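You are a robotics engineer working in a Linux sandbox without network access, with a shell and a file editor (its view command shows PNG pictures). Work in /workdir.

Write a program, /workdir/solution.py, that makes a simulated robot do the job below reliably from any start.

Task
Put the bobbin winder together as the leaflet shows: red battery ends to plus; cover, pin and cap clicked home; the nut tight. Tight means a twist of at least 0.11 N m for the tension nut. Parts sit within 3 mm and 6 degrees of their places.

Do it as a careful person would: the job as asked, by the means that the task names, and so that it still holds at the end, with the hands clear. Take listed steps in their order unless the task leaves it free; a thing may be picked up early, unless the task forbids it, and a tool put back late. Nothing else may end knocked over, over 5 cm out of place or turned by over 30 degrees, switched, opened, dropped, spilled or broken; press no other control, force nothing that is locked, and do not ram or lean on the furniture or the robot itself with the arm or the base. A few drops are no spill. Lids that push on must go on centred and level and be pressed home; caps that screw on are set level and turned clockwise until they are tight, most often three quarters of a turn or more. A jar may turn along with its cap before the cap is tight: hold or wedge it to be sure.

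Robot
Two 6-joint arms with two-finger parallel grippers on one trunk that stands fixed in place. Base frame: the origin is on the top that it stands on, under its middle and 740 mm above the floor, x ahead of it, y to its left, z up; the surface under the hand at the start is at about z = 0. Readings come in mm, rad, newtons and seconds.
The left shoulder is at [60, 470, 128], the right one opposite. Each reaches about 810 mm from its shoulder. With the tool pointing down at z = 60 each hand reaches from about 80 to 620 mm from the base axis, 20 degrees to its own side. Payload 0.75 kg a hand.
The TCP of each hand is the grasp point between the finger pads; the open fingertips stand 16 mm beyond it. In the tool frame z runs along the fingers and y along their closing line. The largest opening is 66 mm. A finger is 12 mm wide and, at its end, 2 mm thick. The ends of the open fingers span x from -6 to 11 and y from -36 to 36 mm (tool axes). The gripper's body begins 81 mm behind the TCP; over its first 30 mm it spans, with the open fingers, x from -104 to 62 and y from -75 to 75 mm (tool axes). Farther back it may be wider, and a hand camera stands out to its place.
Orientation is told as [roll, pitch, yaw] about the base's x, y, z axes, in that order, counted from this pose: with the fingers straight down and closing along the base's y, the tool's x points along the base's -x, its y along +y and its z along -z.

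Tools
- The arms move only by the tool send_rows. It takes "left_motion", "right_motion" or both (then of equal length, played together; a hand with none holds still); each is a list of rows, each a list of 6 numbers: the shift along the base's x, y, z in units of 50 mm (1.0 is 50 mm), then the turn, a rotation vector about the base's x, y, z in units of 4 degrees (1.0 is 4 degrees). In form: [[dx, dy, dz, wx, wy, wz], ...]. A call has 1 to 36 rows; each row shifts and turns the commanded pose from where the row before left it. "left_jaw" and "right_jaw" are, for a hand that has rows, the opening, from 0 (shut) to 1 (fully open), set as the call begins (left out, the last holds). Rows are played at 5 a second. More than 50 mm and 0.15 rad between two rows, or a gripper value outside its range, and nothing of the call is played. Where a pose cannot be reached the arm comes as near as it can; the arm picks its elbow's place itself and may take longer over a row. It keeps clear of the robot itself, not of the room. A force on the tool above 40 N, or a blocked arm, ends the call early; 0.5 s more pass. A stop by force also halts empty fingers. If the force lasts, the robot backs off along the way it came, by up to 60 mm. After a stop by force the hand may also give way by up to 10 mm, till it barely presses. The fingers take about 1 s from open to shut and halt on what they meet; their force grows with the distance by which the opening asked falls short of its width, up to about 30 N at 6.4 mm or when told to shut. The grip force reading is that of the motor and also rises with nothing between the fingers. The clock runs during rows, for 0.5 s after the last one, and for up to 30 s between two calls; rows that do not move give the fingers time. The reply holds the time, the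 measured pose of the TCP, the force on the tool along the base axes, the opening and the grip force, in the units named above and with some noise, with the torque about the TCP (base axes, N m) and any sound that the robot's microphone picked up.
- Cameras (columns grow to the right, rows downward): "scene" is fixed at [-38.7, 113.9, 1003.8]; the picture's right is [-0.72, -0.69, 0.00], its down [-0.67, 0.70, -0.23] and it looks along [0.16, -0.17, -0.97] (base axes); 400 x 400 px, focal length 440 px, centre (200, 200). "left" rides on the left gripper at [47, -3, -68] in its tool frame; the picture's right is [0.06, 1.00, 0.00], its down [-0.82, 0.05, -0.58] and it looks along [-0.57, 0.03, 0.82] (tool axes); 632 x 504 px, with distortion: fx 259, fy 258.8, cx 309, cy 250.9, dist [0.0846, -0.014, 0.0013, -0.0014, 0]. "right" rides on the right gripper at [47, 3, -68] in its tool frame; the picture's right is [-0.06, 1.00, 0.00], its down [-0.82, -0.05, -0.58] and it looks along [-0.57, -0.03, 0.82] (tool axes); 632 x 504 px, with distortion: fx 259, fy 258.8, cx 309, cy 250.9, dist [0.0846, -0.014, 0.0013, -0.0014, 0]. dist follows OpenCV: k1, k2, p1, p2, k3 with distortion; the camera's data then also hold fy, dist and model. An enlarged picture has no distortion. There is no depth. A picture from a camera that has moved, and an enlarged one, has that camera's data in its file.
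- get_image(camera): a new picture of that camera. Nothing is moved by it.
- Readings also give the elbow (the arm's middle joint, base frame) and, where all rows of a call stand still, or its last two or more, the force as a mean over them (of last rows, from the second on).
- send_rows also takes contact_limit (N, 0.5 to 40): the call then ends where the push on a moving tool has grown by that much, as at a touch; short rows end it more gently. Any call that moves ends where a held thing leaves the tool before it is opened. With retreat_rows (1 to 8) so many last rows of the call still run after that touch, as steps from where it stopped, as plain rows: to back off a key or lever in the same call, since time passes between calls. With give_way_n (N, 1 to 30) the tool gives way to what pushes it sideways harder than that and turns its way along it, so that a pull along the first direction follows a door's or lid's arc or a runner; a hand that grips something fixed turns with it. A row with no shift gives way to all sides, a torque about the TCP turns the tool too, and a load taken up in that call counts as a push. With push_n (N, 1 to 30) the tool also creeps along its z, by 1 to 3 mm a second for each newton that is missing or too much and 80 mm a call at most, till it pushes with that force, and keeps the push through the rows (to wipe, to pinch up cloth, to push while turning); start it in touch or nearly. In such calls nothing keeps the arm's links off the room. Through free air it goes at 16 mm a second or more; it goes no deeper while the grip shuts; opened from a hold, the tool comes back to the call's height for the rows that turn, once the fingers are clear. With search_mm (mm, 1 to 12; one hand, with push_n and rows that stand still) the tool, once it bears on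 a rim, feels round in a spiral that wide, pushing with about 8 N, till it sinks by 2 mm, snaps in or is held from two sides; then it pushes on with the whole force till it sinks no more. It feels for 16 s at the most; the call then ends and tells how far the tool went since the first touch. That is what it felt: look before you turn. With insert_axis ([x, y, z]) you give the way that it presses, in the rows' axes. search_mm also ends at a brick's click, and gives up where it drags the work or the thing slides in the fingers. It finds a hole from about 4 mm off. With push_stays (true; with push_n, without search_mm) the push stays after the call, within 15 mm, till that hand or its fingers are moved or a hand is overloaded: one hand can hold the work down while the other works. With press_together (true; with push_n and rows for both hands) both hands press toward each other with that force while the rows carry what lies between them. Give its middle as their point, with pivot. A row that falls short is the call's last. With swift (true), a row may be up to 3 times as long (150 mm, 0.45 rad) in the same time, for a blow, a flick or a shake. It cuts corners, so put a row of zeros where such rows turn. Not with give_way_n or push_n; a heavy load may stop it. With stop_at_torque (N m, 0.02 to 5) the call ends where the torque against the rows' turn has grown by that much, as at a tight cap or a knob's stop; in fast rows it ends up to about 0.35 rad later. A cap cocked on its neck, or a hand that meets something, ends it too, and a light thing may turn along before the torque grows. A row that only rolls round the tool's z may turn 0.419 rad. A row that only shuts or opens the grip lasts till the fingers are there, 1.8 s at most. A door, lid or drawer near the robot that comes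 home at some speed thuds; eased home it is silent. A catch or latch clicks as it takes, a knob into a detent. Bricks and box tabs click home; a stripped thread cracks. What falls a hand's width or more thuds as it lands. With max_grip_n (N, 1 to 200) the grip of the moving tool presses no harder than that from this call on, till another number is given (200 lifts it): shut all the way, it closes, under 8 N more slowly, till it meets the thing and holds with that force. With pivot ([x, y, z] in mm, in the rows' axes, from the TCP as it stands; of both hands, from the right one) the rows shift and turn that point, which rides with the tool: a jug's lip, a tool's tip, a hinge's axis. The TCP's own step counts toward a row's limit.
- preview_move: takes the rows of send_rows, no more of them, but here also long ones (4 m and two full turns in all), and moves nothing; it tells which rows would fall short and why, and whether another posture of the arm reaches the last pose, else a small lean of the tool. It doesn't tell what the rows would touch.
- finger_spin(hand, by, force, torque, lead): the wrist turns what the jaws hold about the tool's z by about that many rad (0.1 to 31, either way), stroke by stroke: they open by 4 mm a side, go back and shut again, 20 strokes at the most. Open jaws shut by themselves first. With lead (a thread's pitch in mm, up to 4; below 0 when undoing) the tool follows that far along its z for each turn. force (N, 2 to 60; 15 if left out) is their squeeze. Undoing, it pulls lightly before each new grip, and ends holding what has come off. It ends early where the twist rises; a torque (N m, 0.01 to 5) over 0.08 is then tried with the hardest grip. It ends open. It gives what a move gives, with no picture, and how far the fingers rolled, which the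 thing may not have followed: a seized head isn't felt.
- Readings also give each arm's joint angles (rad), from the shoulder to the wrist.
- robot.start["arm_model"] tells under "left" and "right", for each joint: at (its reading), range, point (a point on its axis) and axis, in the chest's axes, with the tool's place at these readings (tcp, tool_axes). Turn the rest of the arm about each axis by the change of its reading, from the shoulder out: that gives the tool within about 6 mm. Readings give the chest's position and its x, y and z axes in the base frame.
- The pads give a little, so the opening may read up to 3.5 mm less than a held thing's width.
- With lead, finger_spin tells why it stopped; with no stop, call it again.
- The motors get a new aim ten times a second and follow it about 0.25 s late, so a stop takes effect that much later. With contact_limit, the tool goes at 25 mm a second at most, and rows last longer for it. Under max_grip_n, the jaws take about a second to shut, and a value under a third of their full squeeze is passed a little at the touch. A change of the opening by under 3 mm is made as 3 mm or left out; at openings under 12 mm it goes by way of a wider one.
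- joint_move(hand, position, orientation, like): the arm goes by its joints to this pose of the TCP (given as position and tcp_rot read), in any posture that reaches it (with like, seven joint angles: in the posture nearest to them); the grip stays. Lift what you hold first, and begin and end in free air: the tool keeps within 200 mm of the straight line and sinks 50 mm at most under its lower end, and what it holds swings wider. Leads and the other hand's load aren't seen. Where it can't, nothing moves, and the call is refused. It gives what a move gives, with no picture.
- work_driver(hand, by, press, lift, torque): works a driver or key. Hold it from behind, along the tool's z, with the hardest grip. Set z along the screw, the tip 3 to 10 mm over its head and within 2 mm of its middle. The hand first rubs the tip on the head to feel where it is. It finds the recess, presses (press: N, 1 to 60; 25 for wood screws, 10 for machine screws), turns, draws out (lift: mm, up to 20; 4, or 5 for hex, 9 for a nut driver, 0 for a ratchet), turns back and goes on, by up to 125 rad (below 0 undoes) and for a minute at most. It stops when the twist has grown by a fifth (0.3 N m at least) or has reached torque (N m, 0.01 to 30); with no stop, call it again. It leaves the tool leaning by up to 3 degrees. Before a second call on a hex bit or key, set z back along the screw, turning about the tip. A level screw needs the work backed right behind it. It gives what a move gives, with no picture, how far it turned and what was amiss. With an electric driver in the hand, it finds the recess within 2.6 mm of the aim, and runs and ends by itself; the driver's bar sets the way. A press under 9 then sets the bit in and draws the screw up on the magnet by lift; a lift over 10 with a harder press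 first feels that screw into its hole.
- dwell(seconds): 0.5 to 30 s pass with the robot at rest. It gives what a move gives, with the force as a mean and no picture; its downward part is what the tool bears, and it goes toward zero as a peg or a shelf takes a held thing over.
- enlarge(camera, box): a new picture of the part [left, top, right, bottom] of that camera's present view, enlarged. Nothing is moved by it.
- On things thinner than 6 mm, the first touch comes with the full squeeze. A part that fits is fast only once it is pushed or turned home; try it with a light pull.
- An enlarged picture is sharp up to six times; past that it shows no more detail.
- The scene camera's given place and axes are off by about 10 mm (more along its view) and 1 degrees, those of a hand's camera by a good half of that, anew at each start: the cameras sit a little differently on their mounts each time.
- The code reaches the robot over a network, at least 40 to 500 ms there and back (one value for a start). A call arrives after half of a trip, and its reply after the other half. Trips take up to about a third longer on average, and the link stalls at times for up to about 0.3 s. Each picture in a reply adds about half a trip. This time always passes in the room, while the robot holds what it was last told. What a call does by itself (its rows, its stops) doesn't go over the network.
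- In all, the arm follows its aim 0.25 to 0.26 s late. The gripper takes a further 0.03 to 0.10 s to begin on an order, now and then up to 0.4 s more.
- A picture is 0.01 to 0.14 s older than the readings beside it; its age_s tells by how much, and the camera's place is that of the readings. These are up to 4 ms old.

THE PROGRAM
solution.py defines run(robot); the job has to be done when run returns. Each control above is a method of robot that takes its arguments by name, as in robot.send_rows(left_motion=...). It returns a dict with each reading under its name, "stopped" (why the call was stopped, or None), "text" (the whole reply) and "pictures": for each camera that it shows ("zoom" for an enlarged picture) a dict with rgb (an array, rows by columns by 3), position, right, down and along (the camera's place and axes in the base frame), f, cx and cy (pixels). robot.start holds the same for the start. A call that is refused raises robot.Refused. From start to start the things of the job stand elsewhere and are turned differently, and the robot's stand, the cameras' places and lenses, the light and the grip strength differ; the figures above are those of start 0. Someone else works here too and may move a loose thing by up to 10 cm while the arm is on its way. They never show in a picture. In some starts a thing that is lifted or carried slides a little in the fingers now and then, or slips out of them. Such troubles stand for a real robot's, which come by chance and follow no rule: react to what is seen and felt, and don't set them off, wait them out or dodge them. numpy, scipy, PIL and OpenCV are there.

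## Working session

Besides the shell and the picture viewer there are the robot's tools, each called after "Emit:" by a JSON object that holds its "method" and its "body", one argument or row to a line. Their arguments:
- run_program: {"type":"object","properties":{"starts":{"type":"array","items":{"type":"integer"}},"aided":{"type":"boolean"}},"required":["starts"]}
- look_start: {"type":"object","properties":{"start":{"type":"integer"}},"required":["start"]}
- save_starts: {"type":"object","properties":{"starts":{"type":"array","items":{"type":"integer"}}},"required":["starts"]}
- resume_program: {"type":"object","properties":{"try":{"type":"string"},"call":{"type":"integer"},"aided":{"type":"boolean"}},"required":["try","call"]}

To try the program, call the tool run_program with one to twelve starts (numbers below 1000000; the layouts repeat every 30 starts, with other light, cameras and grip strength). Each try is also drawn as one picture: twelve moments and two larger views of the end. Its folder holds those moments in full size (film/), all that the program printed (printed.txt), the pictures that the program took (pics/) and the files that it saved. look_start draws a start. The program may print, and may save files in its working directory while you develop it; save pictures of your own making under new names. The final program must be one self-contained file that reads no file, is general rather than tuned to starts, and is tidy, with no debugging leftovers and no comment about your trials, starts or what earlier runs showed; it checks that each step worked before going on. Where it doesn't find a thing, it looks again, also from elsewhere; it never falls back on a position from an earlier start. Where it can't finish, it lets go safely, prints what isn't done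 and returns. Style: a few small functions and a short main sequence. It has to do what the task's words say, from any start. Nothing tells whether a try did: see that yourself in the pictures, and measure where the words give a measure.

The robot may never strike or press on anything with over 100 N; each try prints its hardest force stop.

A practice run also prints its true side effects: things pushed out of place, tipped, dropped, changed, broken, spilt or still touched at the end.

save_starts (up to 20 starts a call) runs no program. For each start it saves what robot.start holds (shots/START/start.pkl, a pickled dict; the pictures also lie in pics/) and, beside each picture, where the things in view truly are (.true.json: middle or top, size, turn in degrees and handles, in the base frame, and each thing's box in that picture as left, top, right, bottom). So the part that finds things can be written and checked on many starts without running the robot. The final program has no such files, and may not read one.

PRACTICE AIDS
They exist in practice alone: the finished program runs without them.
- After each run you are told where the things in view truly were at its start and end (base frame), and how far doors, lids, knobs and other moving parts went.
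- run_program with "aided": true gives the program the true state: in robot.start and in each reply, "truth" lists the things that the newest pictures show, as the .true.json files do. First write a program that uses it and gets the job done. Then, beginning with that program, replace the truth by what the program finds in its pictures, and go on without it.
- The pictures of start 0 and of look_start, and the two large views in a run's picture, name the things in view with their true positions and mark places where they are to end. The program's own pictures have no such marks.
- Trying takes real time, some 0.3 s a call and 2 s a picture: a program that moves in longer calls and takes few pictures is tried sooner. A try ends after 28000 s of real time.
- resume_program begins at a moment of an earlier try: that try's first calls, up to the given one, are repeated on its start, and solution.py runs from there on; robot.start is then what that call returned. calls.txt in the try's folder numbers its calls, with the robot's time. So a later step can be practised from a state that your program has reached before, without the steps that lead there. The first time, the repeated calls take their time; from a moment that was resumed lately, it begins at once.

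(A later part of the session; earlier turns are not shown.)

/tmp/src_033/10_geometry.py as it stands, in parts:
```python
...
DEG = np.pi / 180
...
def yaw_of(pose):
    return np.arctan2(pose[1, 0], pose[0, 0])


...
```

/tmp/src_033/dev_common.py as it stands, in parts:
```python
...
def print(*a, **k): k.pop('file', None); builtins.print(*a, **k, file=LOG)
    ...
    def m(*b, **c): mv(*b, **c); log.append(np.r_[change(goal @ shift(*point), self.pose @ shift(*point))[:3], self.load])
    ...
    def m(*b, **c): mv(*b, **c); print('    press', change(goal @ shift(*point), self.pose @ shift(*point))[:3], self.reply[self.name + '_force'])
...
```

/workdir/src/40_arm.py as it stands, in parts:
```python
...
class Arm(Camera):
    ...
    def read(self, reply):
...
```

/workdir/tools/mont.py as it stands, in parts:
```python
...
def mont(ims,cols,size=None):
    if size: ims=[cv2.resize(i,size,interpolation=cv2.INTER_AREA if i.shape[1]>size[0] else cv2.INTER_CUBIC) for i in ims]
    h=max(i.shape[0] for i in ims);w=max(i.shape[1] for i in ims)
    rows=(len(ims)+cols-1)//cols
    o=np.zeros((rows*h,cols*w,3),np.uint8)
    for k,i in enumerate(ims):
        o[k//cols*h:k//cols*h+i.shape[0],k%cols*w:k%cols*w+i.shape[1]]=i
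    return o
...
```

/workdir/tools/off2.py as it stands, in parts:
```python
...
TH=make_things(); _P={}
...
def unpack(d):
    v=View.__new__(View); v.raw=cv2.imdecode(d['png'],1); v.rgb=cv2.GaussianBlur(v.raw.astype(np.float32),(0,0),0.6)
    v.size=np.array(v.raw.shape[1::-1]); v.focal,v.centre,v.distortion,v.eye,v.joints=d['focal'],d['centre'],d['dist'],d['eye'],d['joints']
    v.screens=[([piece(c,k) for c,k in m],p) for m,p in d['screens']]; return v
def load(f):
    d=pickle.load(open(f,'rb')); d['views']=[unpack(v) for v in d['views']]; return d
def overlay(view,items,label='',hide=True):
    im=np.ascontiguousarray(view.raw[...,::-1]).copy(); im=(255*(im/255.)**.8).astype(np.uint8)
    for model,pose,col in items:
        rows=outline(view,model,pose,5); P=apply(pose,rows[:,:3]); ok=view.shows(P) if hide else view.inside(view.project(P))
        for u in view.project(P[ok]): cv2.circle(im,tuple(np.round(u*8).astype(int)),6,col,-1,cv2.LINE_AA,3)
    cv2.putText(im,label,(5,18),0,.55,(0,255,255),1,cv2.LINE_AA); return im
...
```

Emit:
{"method": "run_program", "body": {
  "starts": [91,92,93,94,95,96,97,98,99,100,101,104],
  "aided": false
}}

```text
start 91: the program ran to its end; ended at 1562 s after 1033 calls; force stops 0; side effects: none; picture: runs/036_start91/film.png
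truly, at the start (base frame, mm): bobbin winder body middle [270.0, 117.0, 42.0], turned -158.0 degrees; battery middle [209.0, -150.0, 15.0], turned 148.0 degrees; battery middle [154.0, -150.0, 15.0], turned 148.0 degrees; spool rest middle [334.0, -205.0, 19.0], turned -90.0 degrees; piecing thread spool middle [8.0, -218.0, 28.0], turned -25.0 degrees; tension disc middle [269.0, -140.0, 18.0], turned -90.0 degrees; tension disc middle [269.0, -190.0, 18.0], turned -90.0 degrees; large bobbin middle [269.0, -340.0, 20.0], turned -90.0 degrees; battery cover middle [180.0, -257.0, 18.0], turned 72.0 degrees; spool pin middle [334.0, -340.0, 57.0], turned -90.0 degrees; spool cap middle [146.0, -50.0, 8.0], turned 91.0 degrees; tension nut middle [269.0, -290.0, 16.0], turned -90.0 degrees; grey parts tray middle [244.0, -240.0, 13.0], turned -90.0 degrees; bobbin winder leaflet middle [528.0, -61.0, 133.0], turned -92.0 degrees
truly, at the end (base frame, mm): bobbin winder body middle [267.0, 121.0, 42.0], turned -158.0 degrees; spool rest middle [345.0, 143.0, 54.0], turned -23.0 degrees; piecing thread spool middle [345.0, 142.0, 85.0], turned -17.0 degrees; large bobbin middle [185.0, 125.0, 52.0], turned -8.0 degrees; battery cover middle [244.0, 73.0, 46.0], turned 22.0 degrees; spool cap middle [345.0, 142.0, 121.0], turned 68.0 degrees; tension nut middle [259.0, 154.0, 75.0], turned -13.0 degrees; grey parts tray middle [244.0, -240.0, 13.0], turned -90.0 degrees; bobbin winder leaflet middle [528.0, -61.0, 133.0], turned -92.0 degrees
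508s c356 not found: spool

start 92: the program ran to its end; ended at 1298 s after 814 calls; force stops 0; side effects: none; picture: runs/036_start92/film.png
truly, at the start (base frame, mm): bobbin winder body middle [256.0, 173.0, 42.0], turned -70.0 degrees; battery middle [228.0, -56.0, 15.0], turned 126.0 degrees; battery middle [174.0, -61.0, 15.0], turned 126.0 degrees; spool rest middle [358.0, -99.0, 19.0], turned -85.0 degrees; piecing thread spool middle [543.0, -291.0, 28.0], turned 107.0 degrees; tension disc middle [287.0, -40.0, 18.0], turned -85.0 degrees; tension disc middle [292.0, -90.0, 18.0], turned -85.0 degrees; tension spring middle [311.0, -193.0, 15.0], turned -75.0 degrees; large bobbin middle [306.0, -239.0, 20.0], turned -85.0 degrees; battery cover middle [213.0, -221.0, 18.0], turned 96.0 degrees; spool pin middle [371.0, -233.0, 57.0], turned -85.0 degrees; spool cap middle [119.0, -151.0, 8.0], turned -49.0 degrees; tension nut middle [252.0, -170.0, 16.0], turned -90.0 degrees; grey parts tray middle [272.0, -142.0, 13.0], turned -85.0 degrees; bobbin winder leaflet middle [557.0, -1.0, 133.0], turned -84.0 degrees
truly, at the end (base frame, mm): bobbin winder body middle [252.0, 175.0, 42.0], turned -72.0 degrees; spool rest middle [238.0, 253.0, 54.0], turned -87.0 degrees; piecing thread spool middle [238.0, 254.0, 85.0], turned -102.0 degrees; tension disc middle [218.0, 169.0, 52.0], turned 3.0 degrees; large bobbin middle [243.0, 93.0, 52.0], turned -117.0 degrees; battery cover middle [299.0, 148.0, 46.0], turned 108.0 degrees; spool cap middle [237.0, 254.0, 121.0], turned -121.0 degrees; tension nut middle [218.0, 169.0, 75.0], turned -3.0 degrees; grey parts tray middle [271.0, -142.0, 13.0], turned -85.0 degrees

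start 93: the program ran to its end; ended at 1267 s after 751 calls; force stops 0; side effects: none; picture: runs/036_start93/film.png
truly, at the start (base frame, mm): bobbin winder body middle [157.0, 205.0, 42.0], turned -63.0 degrees; battery middle [159.0, -50.0, 15.0], turned 157.0 degrees; battery middle [104.0, -50.0, 15.0], turned 157.0 degrees; spool rest middle [284.0, -105.0, 19.0], turned -90.0 degrees; piecing thread spool middle [390.0, -204.0, 28.0], turned -165.0 degrees; tension disc middle [219.0, -40.0, 18.0], turned -90.0 degrees; tension disc middle [219.0, -90.0, 18.0], turned -90.0 degrees; tension spring middle [174.0, -128.0, 15.0], turned -122.0 degrees; large bobbin middle [219.0, -240.0, 20.0], turned -90.0 degrees; battery cover middle [129.0, -190.0, 18.0], turned -90.0 degrees; spool pin middle [284.0, -240.0, 57.0], turned -90.0 degrees; spool cap middle [257.0, -21.0, 18.0], turned -179.0 degrees; tension nut middle [175.0, -191.0, 16.0], turned 70.0 degrees; grey parts tray middle [194.0, -140.0, 13.0], turned -90.0 degrees; bobbin winder leaflet middle [448.0, 69.0, 133.0], turned -91.0 degrees
truly, at the end (base frame, mm): bobbin winder body middle [194.0, 215.0, 42.0], turned -54.0 degrees; spool rest middle [154.0, 286.0, 54.0], turned -159.0 degrees; piecing thread spool middle [155.0, 286.0, 85.0], turned -84.0 degrees; large bobbin middle [211.0, 135.0, 52.0], turned -39.0 degrees; battery cover middle [247.0, 204.0, 46.0], turned -54.0 degrees; spool cap middle [154.0, 286.0, 121.0], turned 97.0 degrees; tension nut middle [163.0, 199.0, 75.0], turned 143.0 degrees; grey parts tray middle [194.0, -140.0, 13.0], turned -90.0 degrees; bobbin winder leaflet middle [448.0, 69.0, 133.0], turned -91.0 degrees

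start 94: the program ran to its end; ended at 1542 s after 858 calls; force stops 0; side effects: none; picture: runs/036_start94/film.png
truly, at the start (base frame, mm): bobbin winder body middle [224.0, 136.0, 42.0], turned 20.0 degrees; battery middle [159.0, -100.0, 15.0], turned 136.0 degrees; battery middle [104.0, -100.0, 15.0], turned 136.0 degrees; spool rest middle [284.0, -155.0, 19.0], turned -90.0 degrees; piecing thread spool middle [213.0, -432.0, 28.0], turned -29.0 degrees; tension disc middle [219.0, -90.0, 18.0], turned -90.0 degrees; tension disc middle [219.0, -140.0, 18.0], turned -90.0 degrees; large bobbin middle [219.0, -290.0, 20.0], turned -90.0 degrees; battery cover middle [129.0, -240.0, 18.0], turned -90.0 degrees; spool pin middle [284.0, -290.0, 57.0], turned -90.0 degrees; spool cap middle [271.0, -250.0, 16.0], turned -165.0 degrees; tension nut middle [209.0, -206.0, 16.0], turned 135.0 degrees; grey parts tray middle [194.0, -190.0, 13.0], turned -90.0 degrees; bobbin winder leaflet middle [482.0, -17.0, 133.0], turned -90.0 degrees
truly, at the end (base frame, mm): bobbin winder body middle [223.0, 134.0, 42.0], turned 20.0 degrees; spool rest middle [145.0, 115.0, 54.0], turned -131.0 degrees; piecing thread spool middle [144.0, 115.0, 85.0], turned 67.0 degrees; tension disc middle [231.0, 101.0, 48.0], turned -171.0 degrees; tension disc middle [230.0, 101.0, 52.0], turned -114.0 degrees; tension spring middle [231.0, 100.0, 61.0], turned 20.0 degrees; large bobbin middle [305.0, 128.0, 52.0], turned -85.0 degrees; battery cover middle [248.0, 182.0, 46.0], turned -160.0 degrees; spool cap middle [145.0, 115.0, 121.0], turned 1.0 degrees; tension nut middle [230.0, 100.0, 75.0], turned 43.0 degrees; grey parts tray middle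 [194.0, -190.0, 13.0], turned -90.0 degrees; bobbin winder leaflet middle [482.0, -17.0, 133.0], turned -90.0 degrees

start 95: the program ran to its end; ended at 1236 s after 732 calls; force stops 0; side effects: none; picture: runs/036_start95/film.png
truly, at the start (base frame, mm): bobbin winder body middle [305.0, 211.0, 42.0], turned -90.0 degrees; battery middle [275.0, -47.0, 15.0], turned 144.0 degrees; battery middle [221.0, -36.0, 15.0], turned 144.0 degrees; spool rest middle [387.0, -125.0, 19.0], turned -101.0 degrees; piecing thread spool middle [373.0, -194.0, 36.0], turned -101.0 degrees; tension disc middle [336.0, -48.0, 18.0], turned -101.0 degrees; tension disc middle [326.0, -98.0, 18.0], turned -101.0 degrees; tension spring middle [257.0, -172.0, 15.0], turned 110.0 degrees; large bobbin middle [297.0, -245.0, 20.0], turned -101.0 degrees; battery cover middle [218.0, -178.0, 18.0], turned -101.0 degrees; spool pin middle [360.0, -257.0, 57.0], turned -101.0 degrees; spool cap middle [423.0, -7.0, 14.0], turned -128.0 degrees; tension nut middle [307.0, -196.0, 16.0], turned -101.0 degrees; grey parts tray middle [292.0, -142.0, 13.0], turned -101.0 degrees; bobbin winder leaflet middle [580.0, 75.0, 133.0], turned -90.0 degrees
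truly, at the end (base frame, mm): bobbin winder body middle [304.0, 211.0, 42.0], turned -90.0 degrees; spool rest middle [314.0, 290.0, 54.0], turned -75.0 degrees; piecing thread spool middle [314.0, 291.0, 85.0], turned 168.0 degrees; tension disc middle [270.0, 216.0, 52.0], turned 30.0 degrees; large bobbin middle [270.0, 136.0, 52.0], turned 30.0 degrees; battery cover middle [340.0, 171.0, 46.0], turned 90.0 degrees; spool cap middle [314.0, 291.0, 121.0], turned -84.0 degrees; tension nut middle [270.0, 216.0, 75.0], turned -10.0 degrees; grey parts tray middle [292.0, -141.0, 13.0], turned -101.0 degrees; bobbin winder leaflet middle [580.0, 75.0, 133.0], turned -90.0 degrees

start 96: the program ran to its end; ended at 1997 s after 1901 calls; force stops 0; side effects: none; picture: runs/036_start96/film.png
truly, at the start (base frame, mm): bobbin winder body middle [227.0, 104.0, 42.0], turned -93.0 degrees; battery middle [247.0, -112.0, 15.0], turned 122.0 degrees; battery middle [192.0, -115.0, 15.0], turned 122.0 degrees; spool rest middle [374.0, -162.0, 19.0], turned -88.0 degrees; piecing thread spool middle [377.0, -16.0, 28.0], turned 121.0 degrees; tension disc middle [306.0, -100.0, 18.0], turned -88.0 degrees; tension disc middle [308.0, -150.0, 18.0], turned -88.0 degrees; tension spring middle [276.0, -239.0, 15.0], turned 2.0 degrees; large bobbin middle [314.0, -300.0, 20.0], turned -88.0 degrees; battery cover middle [209.0, -271.0, 18.0], turned -111.0 degrees; spool pin middle [379.0, -297.0, 57.0], turned -88.0 degrees; spool cap middle [464.0, -326.0, 8.0], turned -8.0 degrees; tension nut middle [312.0, -250.0, 16.0], turned -88.0 degrees; bobbin winder leaflet middle [544.0, -34.0, 133.0], turned -92.0 degrees; grey parts tray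 middle [285.0, -201.0, 13.0], turned -88.0 degrees
truly, at the end (base frame, mm): bobbin winder body middle [227.0, 104.0, 42.0], turned -93.0 degrees; spool rest middle [242.0, 183.0, 54.0], turned -49.0 degrees; piecing thread spool middle [241.0, 183.0, 85.0], turned 132.0 degrees; tension disc middle [194.0, 112.0, 48.0], turned 57.0 degrees; tension disc middle [271.0, 37.0, 57.0], turned -169.0 degrees; tension spring middle [276.0, -239.0, 15.0], turned 2.0 degrees; large bobbin middle [314.0, -300.0, 20.0], turned -88.0 degrees; battery cover middle [261.0, 62.0, 46.0], turned 87.0 degrees; spool pin middle [241.0, 183.0, 85.0], turned -49.0 degrees; spool cap middle [241.0, 183.0, 121.0], turned -147.0 degrees; tension nut middle [312.0, -250.0, 16.0], turned -88.0 degrees; grey parts tray middle [285.0, -201.0, 13.0], turned -88.0 degrees; bobbin winder leaflet middle [544.0, -34.0, 133.0], turned -92.0 degrees
635s c399 the rest has slipped out
1022s c668 the second disc has slipped out
1118s c822 not found: second disc
1350s c1157 the second disc is not where it was
1991s c1901 the second disc could not be fitted

start 97: the program ran to its end; ended at 1515 s after 821 calls; force stops 0; side effects: none; picture: runs/036_start97/film.png
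truly, at the start (base frame, mm): bobbin winder body middle [145.0, 189.0, 42.0], turned -93.0 degrees; battery middle [159.0, -50.0, 15.0], turned 130.0 degrees; battery middle [104.0, -50.0, 15.0], turned 130.0 degrees; spool rest middle [284.0, -105.0, 19.0], turned -90.0 degrees; piecing thread spool middle [371.0, -292.0, 28.0], turned -48.0 degrees; tension disc middle [219.0, -40.0, 18.0], turned -90.0 degrees; tension disc middle [219.0, -90.0, 18.0], turned -90.0 degrees; tension spring middle [170.0, -165.0, 15.0], turned -174.0 degrees; large bobbin middle [219.0, -240.0, 20.0], turned -90.0 degrees; battery cover middle [129.0, -190.0, 18.0], turned -90.0 degrees; spool pin middle [284.0, -240.0, 57.0], turned -90.0 degrees; spool cap middle [300.0, 118.0, 8.0], turned -2.0 degrees; tension nut middle [219.0, -190.0, 16.0], turned -90.0 degrees; bobbin winder leaflet middle [443.0, -25.0, 133.0], turned -91.0 degrees; grey parts tray middle [194.0, -140.0, 13.0], turned -90.0 degrees
truly, at the end (base frame, mm): bobbin winder body middle [180.0, 194.0, 42.0], turned -100.0 degrees; spool rest middle [204.0, 270.0, 54.0], turned -85.0 degrees; piecing thread spool middle [204.0, 271.0, 85.0], turned 169.0 degrees; tension disc middle [148.0, 204.0, 48.0], turned -101.0 degrees; tension disc middle [148.0, 204.0, 52.0], turned -72.0 degrees; tension spring middle [148.0, 204.0, 61.0], turned 147.0 degrees; large bobbin middle [134.0, 125.0, 52.0], turned 20.0 degrees; battery cover middle [209.0, 148.0, 46.0], turned 80.0 degrees; spool cap middle [204.0, 271.0, 121.0], turned 79.0 degrees; tension nut middle [148.0, 204.0, 75.0], turned -120.0 degrees; grey parts tray middle [194.0, -140.0, 13.0], turned -90.0 degrees; bobbin winder leaflet middle [443.0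, -25.0, 133.0], turned -91.0 degrees

start 98: the program ran to its end; ended at 1984 s after 918 calls; force stops 0; side effects: none; picture: runs/036_start98/film.png
truly, at the start (base frame, mm): bobbin winder body middle [190.0, 206.0, 42.0], turned 74.0 degrees; battery middle [159.0, -50.0, 15.0], turned 162.0 degrees; battery middle [104.0, -50.0, 15.0], turned 162.0 degrees; spool rest middle [284.0, -105.0, 19.0], turned -90.0 degrees; piecing thread spool middle [424.0, -248.0, 28.0], turned -14.0 degrees; tension disc middle [219.0, -40.0, 18.0], turned -90.0 degrees; tension disc middle [219.0, -90.0, 18.0], turned -90.0 degrees; tension spring middle [175.0, -119.0, 15.0], turned 23.0 degrees; large bobbin middle [219.0, -240.0, 20.0], turned -90.0 degrees; battery cover middle [129.0, -190.0, 18.0], turned -90.0 degrees; spool pin middle [284.0, -240.0, 57.0], turned -90.0 degrees; spool cap middle [270.0, -13.0, 18.0], turned 109.0 degrees; tension nut middle [192.0, -194.0, 16.0], turned 137.0 degrees; grey parts tray middle [194.0, -140.0, 13.0], turned -90.0 degrees; bobbin winder leaflet middle [482.0, 49.0, 133.0], turned -92.0 degrees
truly, at the end (base frame, mm): bobbin winder body middle [190.0, 206.0, 42.0], turned 74.0 degrees; spool rest middle [159.0, 131.0, 54.0], turned -106.0 degrees; piecing thread spool middle [158.0, 131.0, 85.0], turned 180.0 degrees; tension disc middle [221.0, 192.0, 52.0], turned -106.0 degrees; tension spring middle [221.0, 191.0, 61.0], turned -122.0 degrees; large bobbin middle [244.0, 269.0, 52.0], turned 134.0 degrees; battery cover middle [167.0, 254.0, 46.0], turned 74.0 degrees; spool cap middle [159.0, 131.0, 121.0], turned -41.0 degrees; tension nut middle [222.0, 192.0, 75.0], turned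 -95.0 degrees; grey parts tray middle [194.0, -139.0, 13.0], turned -90.0 degrees; bobbin winder leaflet middle [498.0, 45.0, 133.0], turned -88.0 degrees
748s c333 the spool has moved
1118s c518 the cap is not where it was
1289s c580 not found: body
1630s c762 the nut has moved
1854s c858 the bobbin has moved

start 99: the program ran to its end; ended at 1292 s after 860 calls; force stops 0; side effects: none; picture: runs/036_start99/film.png
truly, at the start (base frame, mm): bobbin winder body middle [160.0, 220.0, 42.0], turned -109.0 degrees; battery middle [159.0, -50.0, 15.0], turned 157.0 degrees; battery middle [104.0, -50.0, 15.0], turned 157.0 degrees; spool rest middle [284.0, -105.0, 19.0], turned -90.0 degrees; piecing thread spool middle [344.0, -103.0, 28.0], turned -13.0 degrees; tension disc middle [219.0, -40.0, 18.0], turned -90.0 degrees; tension disc middle [219.0, -90.0, 18.0], turned -90.0 degrees; large bobbin middle [219.0, -240.0, 20.0], turned -90.0 degrees; battery cover middle [129.0, -190.0, 18.0], turned -90.0 degrees; spool pin middle [284.0, -240.0, 57.0], turned -90.0 degrees; spool cap middle [313.0, 10.0, 15.0], turned -158.0 degrees; tension nut middle [208.0, -193.0, 16.0], turned -34.0 degrees; bobbin winder leaflet middle [479.0, 20.0, 133.0], turned -90.0 degrees; grey parts tray middle [194.0, -140.0, 13.0], turned -90.0 degrees
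truly, at the end (base frame, mm): bobbin winder body middle [157.0, 222.0, 42.0], turned -110.0 degrees; spool rest middle [194.0, 292.0, 54.0], turned -81.0 degrees; piecing thread spool middle [195.0, 292.0, 85.0], turned -4.0 degrees; large bobbin middle [99.0, 163.0, 52.0], turned -141.0 degrees; battery cover middle [177.0, 172.0, 46.0], turned 69.0 degrees; spool cap middle [195.0, 293.0, 121.0], turned -128.0 degrees; tension nut middle [127.0, 238.0, 75.0], turned 46.0 degrees; grey parts tray middle [194.0, -139.0, 13.0], turned -90.0 degrees; bobbin winder leaflet middle [479.0, 20.0, 133.0], turned -90.0 degrees

start 100: the program ran to its end; ended at 1450 s after 744 calls; force stops 0; side effects: none; picture: runs/036_start100/film.png
truly, at the start (base frame, mm): bobbin winder body middle [253.0, 168.0, 42.0], turned 40.0 degrees; battery middle [259.0, -50.0, 15.0], turned 140.0 degrees; battery middle [204.0, -50.0, 15.0], turned 140.0 degrees; spool rest middle [384.0, -105.0, 19.0], turned -90.0 degrees; piecing thread spool middle [483.0, -273.0, 28.0], turned 76.0 degrees; tension disc middle [319.0, -40.0, 18.0], turned -90.0 degrees; tension disc middle [319.0, -90.0, 18.0], turned -90.0 degrees; tension spring middle [339.0, -152.0, 15.0], turned -113.0 degrees; large bobbin middle [319.0, -240.0, 20.0], turned -90.0 degrees; battery cover middle [229.0, -190.0, 18.0], turned -90.0 degrees; spool pin middle [384.0, -240.0, 57.0], turned -90.0 degrees; spool cap middle [445.0, -200.0, 13.0], turned 105.0 degrees; tension nut middle [319.0, -190.0, 16.0], turned -90.0 degrees; bobbin winder leaflet middle [581.0, 48.0, 133.0], turned -89.0 degrees; grey parts tray middle [294.0, -140.0, 13.0], turned -90.0 degrees
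truly, at the end (base frame, mm): bobbin winder body middle [253.0, 168.0, 42.0], turned 40.0 degrees; spool rest middle [185.0, 124.0, 54.0], turned -111.0 degrees; piecing thread spool middle [185.0, 124.0, 85.0], turned 175.0 degrees; tension disc middle [270.0, 138.0, 48.0], turned -125.0 degrees; tension disc middle [271.0, 139.0, 52.0], turned -170.0 degrees; tension spring middle [271.0, 139.0, 61.0], turned 176.0 degrees; large bobbin middle [333.0, 189.0, 52.0], turned 130.0 degrees; battery cover middle [261.0, 221.0, 46.0], turned -141.0 degrees; spool cap middle [185.0, 124.0, 121.0], turned -145.0 degrees; tension nut middle [271.0, 138.0, 75.0], turned 137.0 degrees; grey parts tray middle [294.0, -140.0, 13.0], turned -90.0 degrees; bobbin winder leaflet middle [581.0, 48.0, 133.0], turned -89.0 degrees

start 101: the program ran to its end; ended at 1322 s after 823 calls; force stops 0; side effects: none; picture: runs/036_start101/film.png
truly, at the start (base frame, mm): bobbin winder body middle [219.0, 117.0, 42.0], turned 80.0 degrees; battery middle [218.0, -108.0, 15.0], turned 171.0 degrees; battery middle [163.0, -113.0, 15.0], turned 171.0 degrees; spool rest middle [348.0, -150.0, 19.0], turned -84.0 degrees; piecing thread spool middle [335.0, -209.0, 36.0], turned 101.0 degrees; tension disc middle [277.0, -92.0, 18.0], turned -84.0 degrees; tension disc middle [282.0, -142.0, 18.0], turned -84.0 degrees; tension spring middle [284.0, -246.0, 15.0], turned 124.0 degrees; large bobbin middle [297.0, -291.0, 20.0], turned -84.0 degrees; battery cover middle [182.0, -225.0, 18.0], turned -65.0 degrees; spool pin middle [361.0, -284.0, 57.0], turned -84.0 degrees; spool cap middle [375.0, -30.0, 15.0], turned 45.0 degrees; tension nut middle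 [247.0, -208.0, 16.0], turned 179.0 degrees; bobbin winder leaflet middle [521.0, -48.0, 133.0], turned -89.0 degrees; grey parts tray middle [262.0, -194.0, 13.0], turned -84.0 degrees
truly, at the end (base frame, mm): bobbin winder body middle [220.0, 116.0, 42.0], turned 80.0 degrees; spool rest middle [195.0, 39.0, 54.0], turned -10.0 degrees; piecing thread spool middle [195.0, 40.0, 85.0], turned 109.0 degrees; tension disc middle [252.0, 105.0, 48.0], turned -85.0 degrees; tension disc middle [252.0, 105.0, 52.0], turned 124.0 degrees; tension spring middle [252.0, 105.0, 61.0], turned 7.0 degrees; large bobbin middle [267.0, 183.0, 52.0], turned -130.0 degrees; battery cover middle [192.0, 162.0, 46.0], turned -101.0 degrees; spool cap middle [195.0, 39.0, 121.0], turned 20.0 degrees; tension nut middle [252.0, 105.0, 75.0], turned 46.0 degrees; grey parts tray middle [262.0, -193.0, 13.0], turned -84.0 degrees; bobbin winder leaflet middle [521.0, -48.0, 133.0], turned -89.0 degrees

start 104: the program ran to its end; ended at 1296 s after 807 calls; force stops 0; side effects: none; picture: runs/036_start104/film.png
truly, at the start (base frame, mm): bobbin winder body middle [115.0, 215.0, 42.0], turned 83.0 degrees; battery middle [159.0, -50.0, 15.0], turned 166.0 degrees; battery middle [104.0, -50.0, 15.0], turned 166.0 degrees; spool rest middle [284.0, -105.0, 19.0], turned -90.0 degrees; piecing thread spool middle [-21.0, -93.0, 28.0], turned 91.0 degrees; tension disc middle [219.0, -40.0, 18.0], turned -90.0 degrees; tension disc middle [219.0, -90.0, 18.0], turned -90.0 degrees; large bobbin middle [219.0, -240.0, 20.0], turned -90.0 degrees; battery cover middle [284.0, -367.0, 10.0], turned 167.0 degrees; spool pin middle [284.0, -240.0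, 57.0], turned -90.0 degrees; spool cap middle [320.0, -184.0, 19.0], turned -158.0 degrees; tension nut middle [153.0, -171.0, 16.0], turned 19.0 degrees; bobbin winder leaflet middle [459.0, -32.0, 133.0], turned -90.0 degrees; grey parts tray middle [194.0, -140.0, 13.0], turned -90.0 degrees
truly, at the end (base frame, mm): bobbin winder body middle [152.0, 215.0, 42.0], turned 88.0 degrees; spool rest middle [139.0, 135.0, 54.0], turned 88.0 degrees; piecing thread spool middle [139.0, 136.0, 85.0], turned 58.0 degrees; tension disc middle [185.0, 209.0, 48.0], turned -16.0 degrees; tension disc middle [185.0, 209.0, 52.0], turned 73.0 degrees; tension spring middle [186.0, 209.0, 61.0], turned -62.0 degrees; large bobbin middle [189.0, 288.0, 52.0], turned -32.0 degrees; battery cover middle [118.0, 256.0, 46.0], turned 87.0 degrees; spool cap middle [139.0, 135.0, 121.0], turned 60.0 degrees; tension nut middle [186.0, 209.0, 75.0], turned 24.0 degrees; grey parts tray middle [193.0, -139.0, 13.0], turned -90.0 degrees; bobbin winder leaflet middle [459.0, -32.0, 133.0], turned -90.0 degrees
```

```bash
cd /workdir; grep -v "^search\|width\|lower \|roll \|press \|^-- adv" runs/036_start98/log.txt | cut -c1-150 | sed -n '1,135p'
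```

```text
  [001] calibrate_camera r  q=0.96 s=1.0 at (3.9,-8.5,1.5) tilt 0.4 d=(-0.1,0.5,-0.5,-0.1,-0.4,0)
  [002] calibrate_camera l  q=0.96 s=1.0 at (8,0.7,-6.8) tilt 1.1 d=(0,-0.3,-0.8,0.2,-1.1,0.5)
  [003] sight l body q=0.91 s=0.4 at (198.4,223.3,1.6) tilt 4.5 d=(0,0,0,0,0,0)
  [004] sight l body q=0.93 s=0.7 at (217,190.4,1.8) tilt 3.3 d=(0,0,0,0,0,0)
  [005] sight l body q=0.91 s=0.8 at (194.9,198,-0.3) tilt 0.3 d=(0,0,0,0,0,0)
  [006] sight l body q=0.91 s=0.8 at (196,199.5,0) tilt 0.4 d=(0,0,0,0,0,0)
  [007] sight l body q=0.92 s=0.8 at (196.9,199.5,0) tilt 0.2 d=(0,0,0,0,0,0)
  [008] sight l tray q=0.95 s=0.3 at (197,-146.5,-3) tilt 0.3 d=(0,0,0,0,0,0)
  [009] sight r tray q=0.76 s=0.5 at (194.7,-148.2,-0.5) tilt 2.4 d=(-0.1,-0.1,0,0.1,0,0)
  [010] sight r tray q=0.80 s=0.5 at (229.6,-182.9,0.3) tilt 4.5 d=(0,0,0,0,0,0)
  [011] sight r tray q=0.81 s=0.5 at (231.9,-170.8,1.7) tilt 0.1 d=(0,0,0,0,0,0)
  [012] sight r tray q=0.82 s=0.6 at (201.8,-142.6,0.2) tilt 0.1 d=(0,0,0,0,0,0)
  [013] sight r tray q=0.80 s=0.4 at (202.6,-142.6,0.3) tilt 0.2 d=(-0.1,-0.1,0,0,-0.1,0)
  [014] sight r tray q=0.79 s=0.5 at (203,-142.7,-0.2) tilt 0.2 d=(0,0,0.1,0,0.1,0)
calibrate_arms (np.True_, np.float64(2.6)) t=139 cpu=24 call=56
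  [015] calibrate_scene s  q=0.67 s=0.8 at (228.3,-176.2,4.9) tilt 1.2 d=(-4.7,-11.9,4.9,0.7,-1,0.8)
survey  t=263 cpu=83 call=88
  [016] measure s first battery q=0.66 s=1.0 at (170.1,-58.2,8) tilt 0.0 d=(5.6,2.9,0,0,0,-3.5)
  [017] measure s second battery q=0.64 s=1.0 at (112.7,-58.5,8) tilt 0.0 d=(5.9,0.4,0,0,0,-3.3)
  [018] measure s cover q=0.71 s=0.7 at (134.9,-199.1,8) tilt 0.0 d=(6.5,-2.5,0,0,0,-1.4)
  [019] measure s pin q=0.73 s=0.8 at (289.4,-244.6,8) tilt 0.0 d=(2.1,-3.1,0,0,0,0)
  [020] measure s rest q=0.51 s=1.0 at (297.3,-114.7,15) tilt 0.0 d=(7.2,5,0,0,0,0)
  [021] measure s cap q=0.24 s=0.3 at (290.3,-43.9,15.7) tilt 5.7 d=(1.4,-2,0.7,-1.6,5.5,0)
  [022] measure s first disc q=0.73 s=1.0 at (233.1,-46.9,16) tilt 0.0 d=(4.4,5.8,0,0,0,0)
  [023] measure s second disc q=0.72 s=1.0 at (230.9,-98.7,16) tilt 0.0 d=(6.2,3.6,0,0,0,0)
  [024] measure s spring q=0.09 s=1.0 at (229.2,-141.6,8) tilt 0.0 d=(-0.9,1.9,0,0,0,0)
  [025] measure s nut q=0.18 s=1.0 at (223.5,-195.8,8) tilt 0.8 d=(3.3,-3.9,0,0.3,-0.8,0)
  [026] measure s bobbin q=0.69 s=0.8 at (226.6,-253.2,14) tilt 0.0 d=(10.6,-0.8,0,0,0,0)
  [027] measure s spring q=0.76 s=1.0 at (183.5,-127.3,8) tilt 0.0 d=(-1.6,3.6,0,0,0,0)
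  [028] measure s nut q=0.59 s=1.0 at (191.9,-187.6,8) tilt 4.9 d=(1.2,-0.7,0,-0.4,-2.5,0)
  [029] measure s spool q=0.42 s=0.7 at (231.5,1.3,8) tilt 0.0 d=(0.3,0.5,0,0,0,0)
  [030] measure s cap q=0.63 s=0.8 at (538.5,-251.2,6.8) tilt 18.7 d=(-0.5,0.7,0.1,-0.2,0.4,0)
  [031] measure s spool q=0.53 s=1.0 at (439.4,-265.6,0) tilt 0.0 d=(0.5,-0.9,0,0,0,0)
take relay right first battery 1.7 lean 0 t=289 cpu=119
  [032] measure r first battery q=0.78 s=1.0 at (167.5,-50.3,8.1) tilt 0.0 d=(-7.7,-3.1,0.1,0,0,3.1)
  [033] measure_held r first battery q=0.97 s=0.7 at (277.6,34.5,36.8) tilt 1.6 d=(0.1,0,3.1,0.1,-1.7,-0.2)
set_down right  t=377 cpu=121 call=148
take fit left first battery 2.7 lean 0 t=377 cpu=121
  [034] measure l first battery q=0.90 s=1.0 at (278.5,36.5,0.1) tilt 0.0 d=(0.3,0.2,0.1,0,0,0)
  [035] measure_held l first battery q=0.94 s=0.8 at (169.2,236.3,89.6) tilt 1.6 d=(1.3,0.1,1.4,0,-1.4,0.3)
  [036] measure_body l  q=0.81 s=0.2 at (197.7,204.7,0.1) tilt 0.1 d=(-9.5,-0.8,0.1,0,0.1,0.1)
  [037] measure_held l first battery q=0.94 s=0.8 at (166.8,225.3,57.4) tilt 0.3 d=(0,0,0.1,0,0.1,0.1)
  [038] measure_held l first battery q=0.93 s=0.8 at (166.4,222.3,57.2) tilt 0.8 d=(0,0,0.1,0,0.4,0.1)
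  [039] measure l first battery q=0.85 s=1.0 at (166.7,225.6,36) tilt 0.1 d=(-0.5,-0.5,0,0,0,0.1)
install first battery  t=480 cpu=124 call=205
take relay right second battery 3.1 lean 15 t=480 cpu=127
  [040] measure r second battery q=0.82 s=1.0 at (112.8,-52,8.1) tilt 0.0 d=(-6.5,-0.3,0.1,0,0,3.3)
  [041] measure_held r second battery q=0.91 s=0.9 at (267.5,32,42) tilt 10.2 d=(-0.1,-1.8,2.8,0,-0.2,-0.1)
set_down right  t=529 cpu=129 call=227
take fit left second battery 2.5 lean 0 t=529 cpu=129
  [042] measure l second battery q=0.94 s=1.0 at (267.9,38.4,0.2) tilt 0.0 d=(0.7,2.3,0,0,0,0)
  [043] measure_held l second battery q=0.91 s=0.7 at (179.6,278.1,89.7) tilt 1.8 d=(-0.9,-0.2,1.9,0,1.9,0.2)
  [044] measure_body l  q=0.78 s=0.2 at (197.7,205.1,0.1) tilt 0.2 d=(0.3,0.1,0,0.1,-0.2,-0.1)
  [045] measure l second battery q=0.91 s=0.9 at (181.8,279.4,36.2) tilt 0.2 d=(-0.9,-0.1,-0.1,0,0,0.2)
install second battery  t=599 cpu=131 call=265
take relay right cover 2.7 lean 0 t=599 cpu=138
  [046] measure r cover q=0.78 s=1.0 at (137,-190.4,8.1) tilt 0.0 d=(-8.8,2,0,0,0,1.4)
  [047] measure_held r cover q=0.82 s=0.8 at (304.8,34,40.9) tilt 0.6 d=(-0.3,0,0.1,0.1,-0.1,0)
set_down right  t=655 cpu=140 call=287
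take fit left cover 2.9 lean 0 t=655 cpu=140
  [048] measure l cover q=0.69 s=0.8 at (302.6,36.7,0.1) tilt 0.0 d=(0.9,0.2,0.1,0,0,-0.1)
  [049] measure_held l cover q=0.92 s=0.7 at (175.9,254,90.7) tilt 0.4 d=(-0.1,0,0,-0.1,0,0)
  [050] measure_body l  q=0.91 s=0.0 at (197.8,204.9,0.1) tilt 0.5 d=(-0.1,-0.1,0.1,0.4,0,0.1)
    ! l 731 325 ['heard: snap']
  [051] measure l cover q=1.00 s=0.8 at (173.8,253.6,36.6) tilt 0.5 d=(-0.2,-0.7,0.1,0,0,0)
install cover  t=736 cpu=142 call=328
take relay right spool 1.2 lean 0 t=736 cpu=143
  [052] measure r spool q=0.77 s=1.0 at (431.2,-250.5,0.6) tilt 0.0 d=(-8.1,15.1,0.5,0,0,0)
SETBACK the spool has moved
Trying again: the spool has moved.
take relay right spool 1.9 lean 0 t=755 cpu=144
  [053] measure r spool q=0.81 s=1.0 at (431.3,-250.8,0.7) tilt 0.1 d=(0,-0.2,0.1,-0.1,0,0)
  [054] measure_held r spool q=0.74 s=1.0 at (267.5,34.1,38.5) tilt 0.3 d=(-0.2,-0.2,0.4,-0.3,-0.4,0)
set_down right  t=808 cpu=146 call=355
take relay right pin 1.8 lean 0 t=808 cpu=146
  [055] measure r pin q=0.88 s=0.8 at (292.6,-242.6,8.1) tilt 0.0 d=(-2,3.3,0,0,0,0)
  [056] measure_held r pin q=0.86 s=0.7 at (265.5,38.2,82.6) tilt 0.5 d=(-0.7,0.2,1.6,0,0.4,0)
  [057] measure r spool q=0.68 s=0.9 at (267.5,34.3,0.1) tilt 0.0 d=(-2.2,1.2,0.1,0,0,0)
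take fit left pin 1.8 lean 0 t=872 cpu=148
  [058] measure l spool q=0.72 s=1.0 at (266.5,34.2,0.1) tilt 0.1 d=(0.9,0.6,0.1,0.1,0,0)
  [059] measure_held l pin q=0.85 s=0.8 at (166.5,131.3,91.7) tilt 0.7 d=(-2.3,0.2,1.1,0.3,0.6,0)
  [060] measure_body l  q=0.87 s=0.2 at (197.5,205.1,0.6) tilt 0.3 d=(0,0.3,0.5,-0.4,-0.1,0)
    ! l 944 426 ['heard: snap']
  [061] measure l pin q=0.75 s=0.8 at (166.2,128.7,36.3) tilt 0.3 d=(2,-0.7,0,0,0,0)
install pin  t=948 cpu=149 call=429
take fit left rest 5.7 lean 20 t=948 cpu=150
  [062] measure l rest q=0.55 s=1.0 at (292.7,-107.6,15.5) tilt 0.0 d=(-7.1,-4.6,0.5,0,0,0)
  [063] measure_held l rest q=0.84 s=1.0 at (164,131.5,177.1) tilt 0.2 d=(-2.2,-0.1,2,0,-0.2,0)
  [064] measure_body l  q=0.95 s=0.1 at (197.3,205.1,0.9) tilt 0.2 d=(0,0.2,0.3,0,0.1,0)
  [065] measure_post l  q=0.90 s=1.0 at (165.9,128.3,134.7) tilt 0.2 d=(-2.1,-0.6,0,0,0,0)
  [066] measure l rest q=0.99 s=0.9 at (166.1,129.6,50.6) tilt 0.2 d=(-0.9,0.6,-0.1,0,0,0)
install rest  t=1032 cpu=152 call=475
take fit left spool 1.0 lean 0 t=1032 cpu=152
  [067] measure l spool q=0.59 s=1.0 at (267,34.9,0.5) tilt 0.1 d=(-0.1,-0.9,0.3,0,0,0)
  [068] measure_held l spool q=0.72 s=1.0 at (167.1,130.9,176.3) tilt 0.2 d=(-0.8,0,1.2,0.2,-0.4,-0.1)
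  [069] measure_body l  q=0.92 s=0.2 at (197.5,204.8,0.7) tilt 0.2 d=(-0.3,-0.3,-0.3,-0.1,0,-0.1)
  [070] measure_post l  q=0.93 s=1.0 at (165.9,126.8,134.4) tilt 0.2 d=(-1.1,-0.4,0,0,0,0)
  [071] measure l spool q=0.86 s=1.0 at (165.4,129.3,57.6) tilt 0.3 d=(-2.2,0.1,0.2,0,0,0)
install spool  t=1102 cpu=154 call=513
take relay right cap 7.2 lean 11 t=1102 cpu=156
  [072] measure r cap q=0.00 s=1.0 at (538.5,-251,6.9) tilt 18.7 d=(0,0.2,0.1,-0.2,0,0)
SETBACK the cap is not where it was
Trying again: the cap is not where it was.
  [073] measure s cap q=0.00 s=0.0 at (292.3,-42.5,15) tilt 0.0 d=(0,0,0,0,0,0)
  [074] measure s cap q=0.58 s=1.0 at (550.3,-284.7,1.1) tilt 20.5 d=(-0.6,-0.3,-0.1,-0.4,2,0)
take relay right cap 10.6 lean 10 t=1134 cpu=167
  [075] measure r cap q=0.00 s=1.0 at (550.3,-284.7,1.1) tilt 20.5 d=(0,0,0,0,0,0)
SETBACK the cap is not where it was
Trying again: the cap is not where it was.
SETBACK not found: body
Trying again: not found: body.
  [076] measure r cap q=0.05 s=0.9 at (288.1,-37.8,14.9) tilt 2.6 d=(-4.7,-4.1,-0.1,1.2,-2.3,0)
  [077] measure r cap q=0.90 s=0.8 at (280.5,-12.1,8.5) tilt 7.6 d=(-0.3,-0.2,0.7,0.3,-1,0)
take fit left cap 4.1 lean 8 t=1341 cpu=223
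  [078] measure l cap q=0.98 s=1.0 at (278.1,-13.8,11.7) tilt 5.8 d=(-2.4,-1.2,3.4,-1.8,0.1,0)
  [079] measure_held l cap q=0.86 s=0.7 at (168,135.3,174.4) tilt 0.4 d=(-1.6,0,-0.2,0.1,0.2,0)
  [080] measure_body l  q=0.89 s=0.4 at (197.7,205.3,-0.1) tilt 0.1 d=(-6.6,0.1,-0.1,-0.1,0.1,-0.2)
  [081] measure_post l  q=0.94 s=1.0 at (165.6,128,134) tilt 0.1 d=(-3.3,-0.8,0,0,0,0)
    ! l 1401 640 ['heard: snap']
  [082] measure l cap q=0.91 s=0.9 at (166.1,129.1,113.1) tilt 4.0 d=(0.1,-1.2,0.1,-0.7,-4,0)
install cap  t=1406 cpu=225 call=643
take fit left first disc 3.0 lean 0 t=1406 cpu=226
  [083] measure l first disc q=0.77 s=1.0 at (227.5,-41.5,16.1) tilt 0.0 d=(-5.4,-5.7,0.1,0,0,0)
  [084] measure_held l first disc q=0.93 s=0.9 at (229.6,190.3,125.2) tilt 0.3 d=(-0.4,-0.1,1,0.1,0.4,0)
  [085] measure_body l  q=0.91 s=0.2 at (197.8,204.1,0.1) tilt 0.1 d=(-1.1,-0.4,0.2,0,-0.1,0)
  [086] measure_post l  q=0.77 s=1.0 at (228.9,189.9,84.2) tilt 0.1 d=(0,0,0,0,0,0)
  [087] measure l first disc q=0.78 s=0.9 at (229.1,189.3,46.1) tilt 0.1 d=(0.5,-0.2,-0.1,0,0,0)
install first disc  t=1482 cpu=228 call=685
take fit left second disc 5.7 lean 10 t=1482 cpu=230
  [088] measure l second disc q=0.88 s=1.0 at (227.6,-92,16.1) tilt 0.0 d=(-6.8,-3.3,0.1,0,0,0)
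  [089] measure_held l second disc q=0.91 s=0.9 at (229.1,189.8,126) tilt 0.3 d=(-0.4,-0.1,2.3,-0.2,0.3,0)
  [090] measure_body l  q=0.92 s=0.1 at (197.6,204.4,0.5) tilt 0.1 d=(0.2,0.3,0.4,0.1,-0.1,0)
  [091] measure_post l  q=0.76 s=1.0 at (228.7,190.1,84.5) tilt 0.2 d=(0.1,0.1,0,0,-0.1,0)
  [092] measure l second disc q=0.82 s=0.9 at (228.4,189.7,50.4) tilt 0.1 d=(0.3,-0.5,-0.1,0,0,0)
install second disc  t=1553 cpu=232 call=724
```

```bash
cd /workdir; grep -n "^search_large\|^survey\|^calibrate_arms" runs/036_start98/log.txt | cut -c1-200; cat > /tmp/v2.py <<'E'
exec(open('/workdir/tools/off2.py').read())
ims=[]
for f in sorted(glob.glob('runs/036_start98/t*.pkl')):
    d=pickle.load(open(f,'rb'))
    if d['around'] is not None or d['cam']!='scene': continue
    v=unpack(d['view']); m=dict(d['marks']); print(f[-8:],[(k,m[k][:2,3].round(),round(yaw_of(m[k])/DEG)) for k in ('body','tray','leaflet') if m[k] is not None])
    ims.append(overlay(v,[(TH[k].model,m[k],(255,0,255)) for k in ('body','tray','leaflet') if m[k] is not None],f[-8:-4]))
d=load('runs/036_start98/f015.pkl'); v=d['views'][-1]
ims.append(cv2.resize(overlay(v,[(TH['tray'].model,d['pose'],(255,0,255))],'cal'),(400,400)))
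cv2.imwrite('/tmp/m.png',mont(ims,3))
E
python /tmp/v2.py; ls runs/036_start98/film
```

```text
3:search_large scene [('body', None), ('tray', [239.0, -196.0, 0.0]), ('leaflet', [536.0, -43.0, 0.0])] t=15 cpu=9 call=11
4:search_large right [('body', [218.0, 197.0, 0.0])] t=30 cpu=15 call=14
17:calibrate_arms (np.True_, np.float64(2.6)) t=139 cpu=24 call=56
19:search_large scene [('body', None), ('leaflet', None)] t=139 cpu=30 call=58
20:search_large right [('body', None), ('leaflet', None)] t=152 cpu=37 call=61
21:search_large right [('body', None), ('leaflet', None)] t=165 cpu=43 call=64
22:search_large right [('body', None), ('leaflet', None)] t=183 cpu=50 call=68
23:search_large right [('body', None), ('leaflet', None)] t=195 cpu=56 call=71
24:search_large left [('body', None), ('leaflet', None)] t=213 cpu=63 call=76
25:search_large left [('body', None), ('leaflet', [495.0, 125.0, 0.0])] t=226 cpu=69 call=79
26:search_large left [('body', None)] t=239 cpu=75 call=82
27:search_large left [('body', None)] t=254 cpu=79 call=85
28:search_large scene [('body', None)] t=263 cpu=83 call=88
29:survey  t=263 cpu=83 call=88
30:search_large scene [('body', None)] t=263 cpu=88 call=89
31:search_large right [('body', [200.0, 214.0, 0.0])] t=278 cpu=92 call=92
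198:search_large scene [('body', None)] t=1181 cpu=171 call=549
199:search_large right [('body', None)] t=1191 cpu=175 call=552
200:search_large right [('body', None)] t=1202 cpu=180 call=555
201:search_large right [('body', None)] t=1218 cpu=184 call=559
202:search_large right [('body', None)] t=1226 cpu=188 call=562
203:search_large left [('body', None)] t=1242 cpu=193 call=567
204:search_large left [('body', None)] t=1252 cpu=197 call=570
205:search_large left [('body', None)] t=1263 cpu=201 call=573
206:search_large left [('body', None)] t=1280 cpu=205 call=577
207:search_large scene [('body', None)] t=1289 cpu=208 call=580
210:search_large scene [('body', None)] t=1289 cpu=212 call=581
211:search_large right [('body', [200.0, 212.0, 0.0])] t=1302 cpu=216 call=584
t001.pkl []
t003.pkl [('tray', array([ 202., -143.]), -90)]
t012.pkl [('tray', array([ 202., -143.]), -90), ('leaflet', array([495., 125.]), -92)]
t013.pkl [('tray', array([ 202., -143.]), -90), ('leaflet', array([495., 125.]), -92)]
t053.pkl [('tray', array([ 202., -143.]), -90), ('leaflet', array([495., 125.]), -92)]
t062.pkl [('tray', array([ 202., -143.]), -90), ('leaflet', array([495., 125.]), -92)]
t063.pkl [('tray', array([ 202., -143.]), -90), ('leaflet', array([495., 125.]), -92)]
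00_0s.png
01_58s.png
02_112s.png
03_194s.png
04_303s.png
05_477s.png
06_777s.png
07_958s.png
08_1182s.png
09_1366s.png
10_1681s.png
11_1984s.png
```

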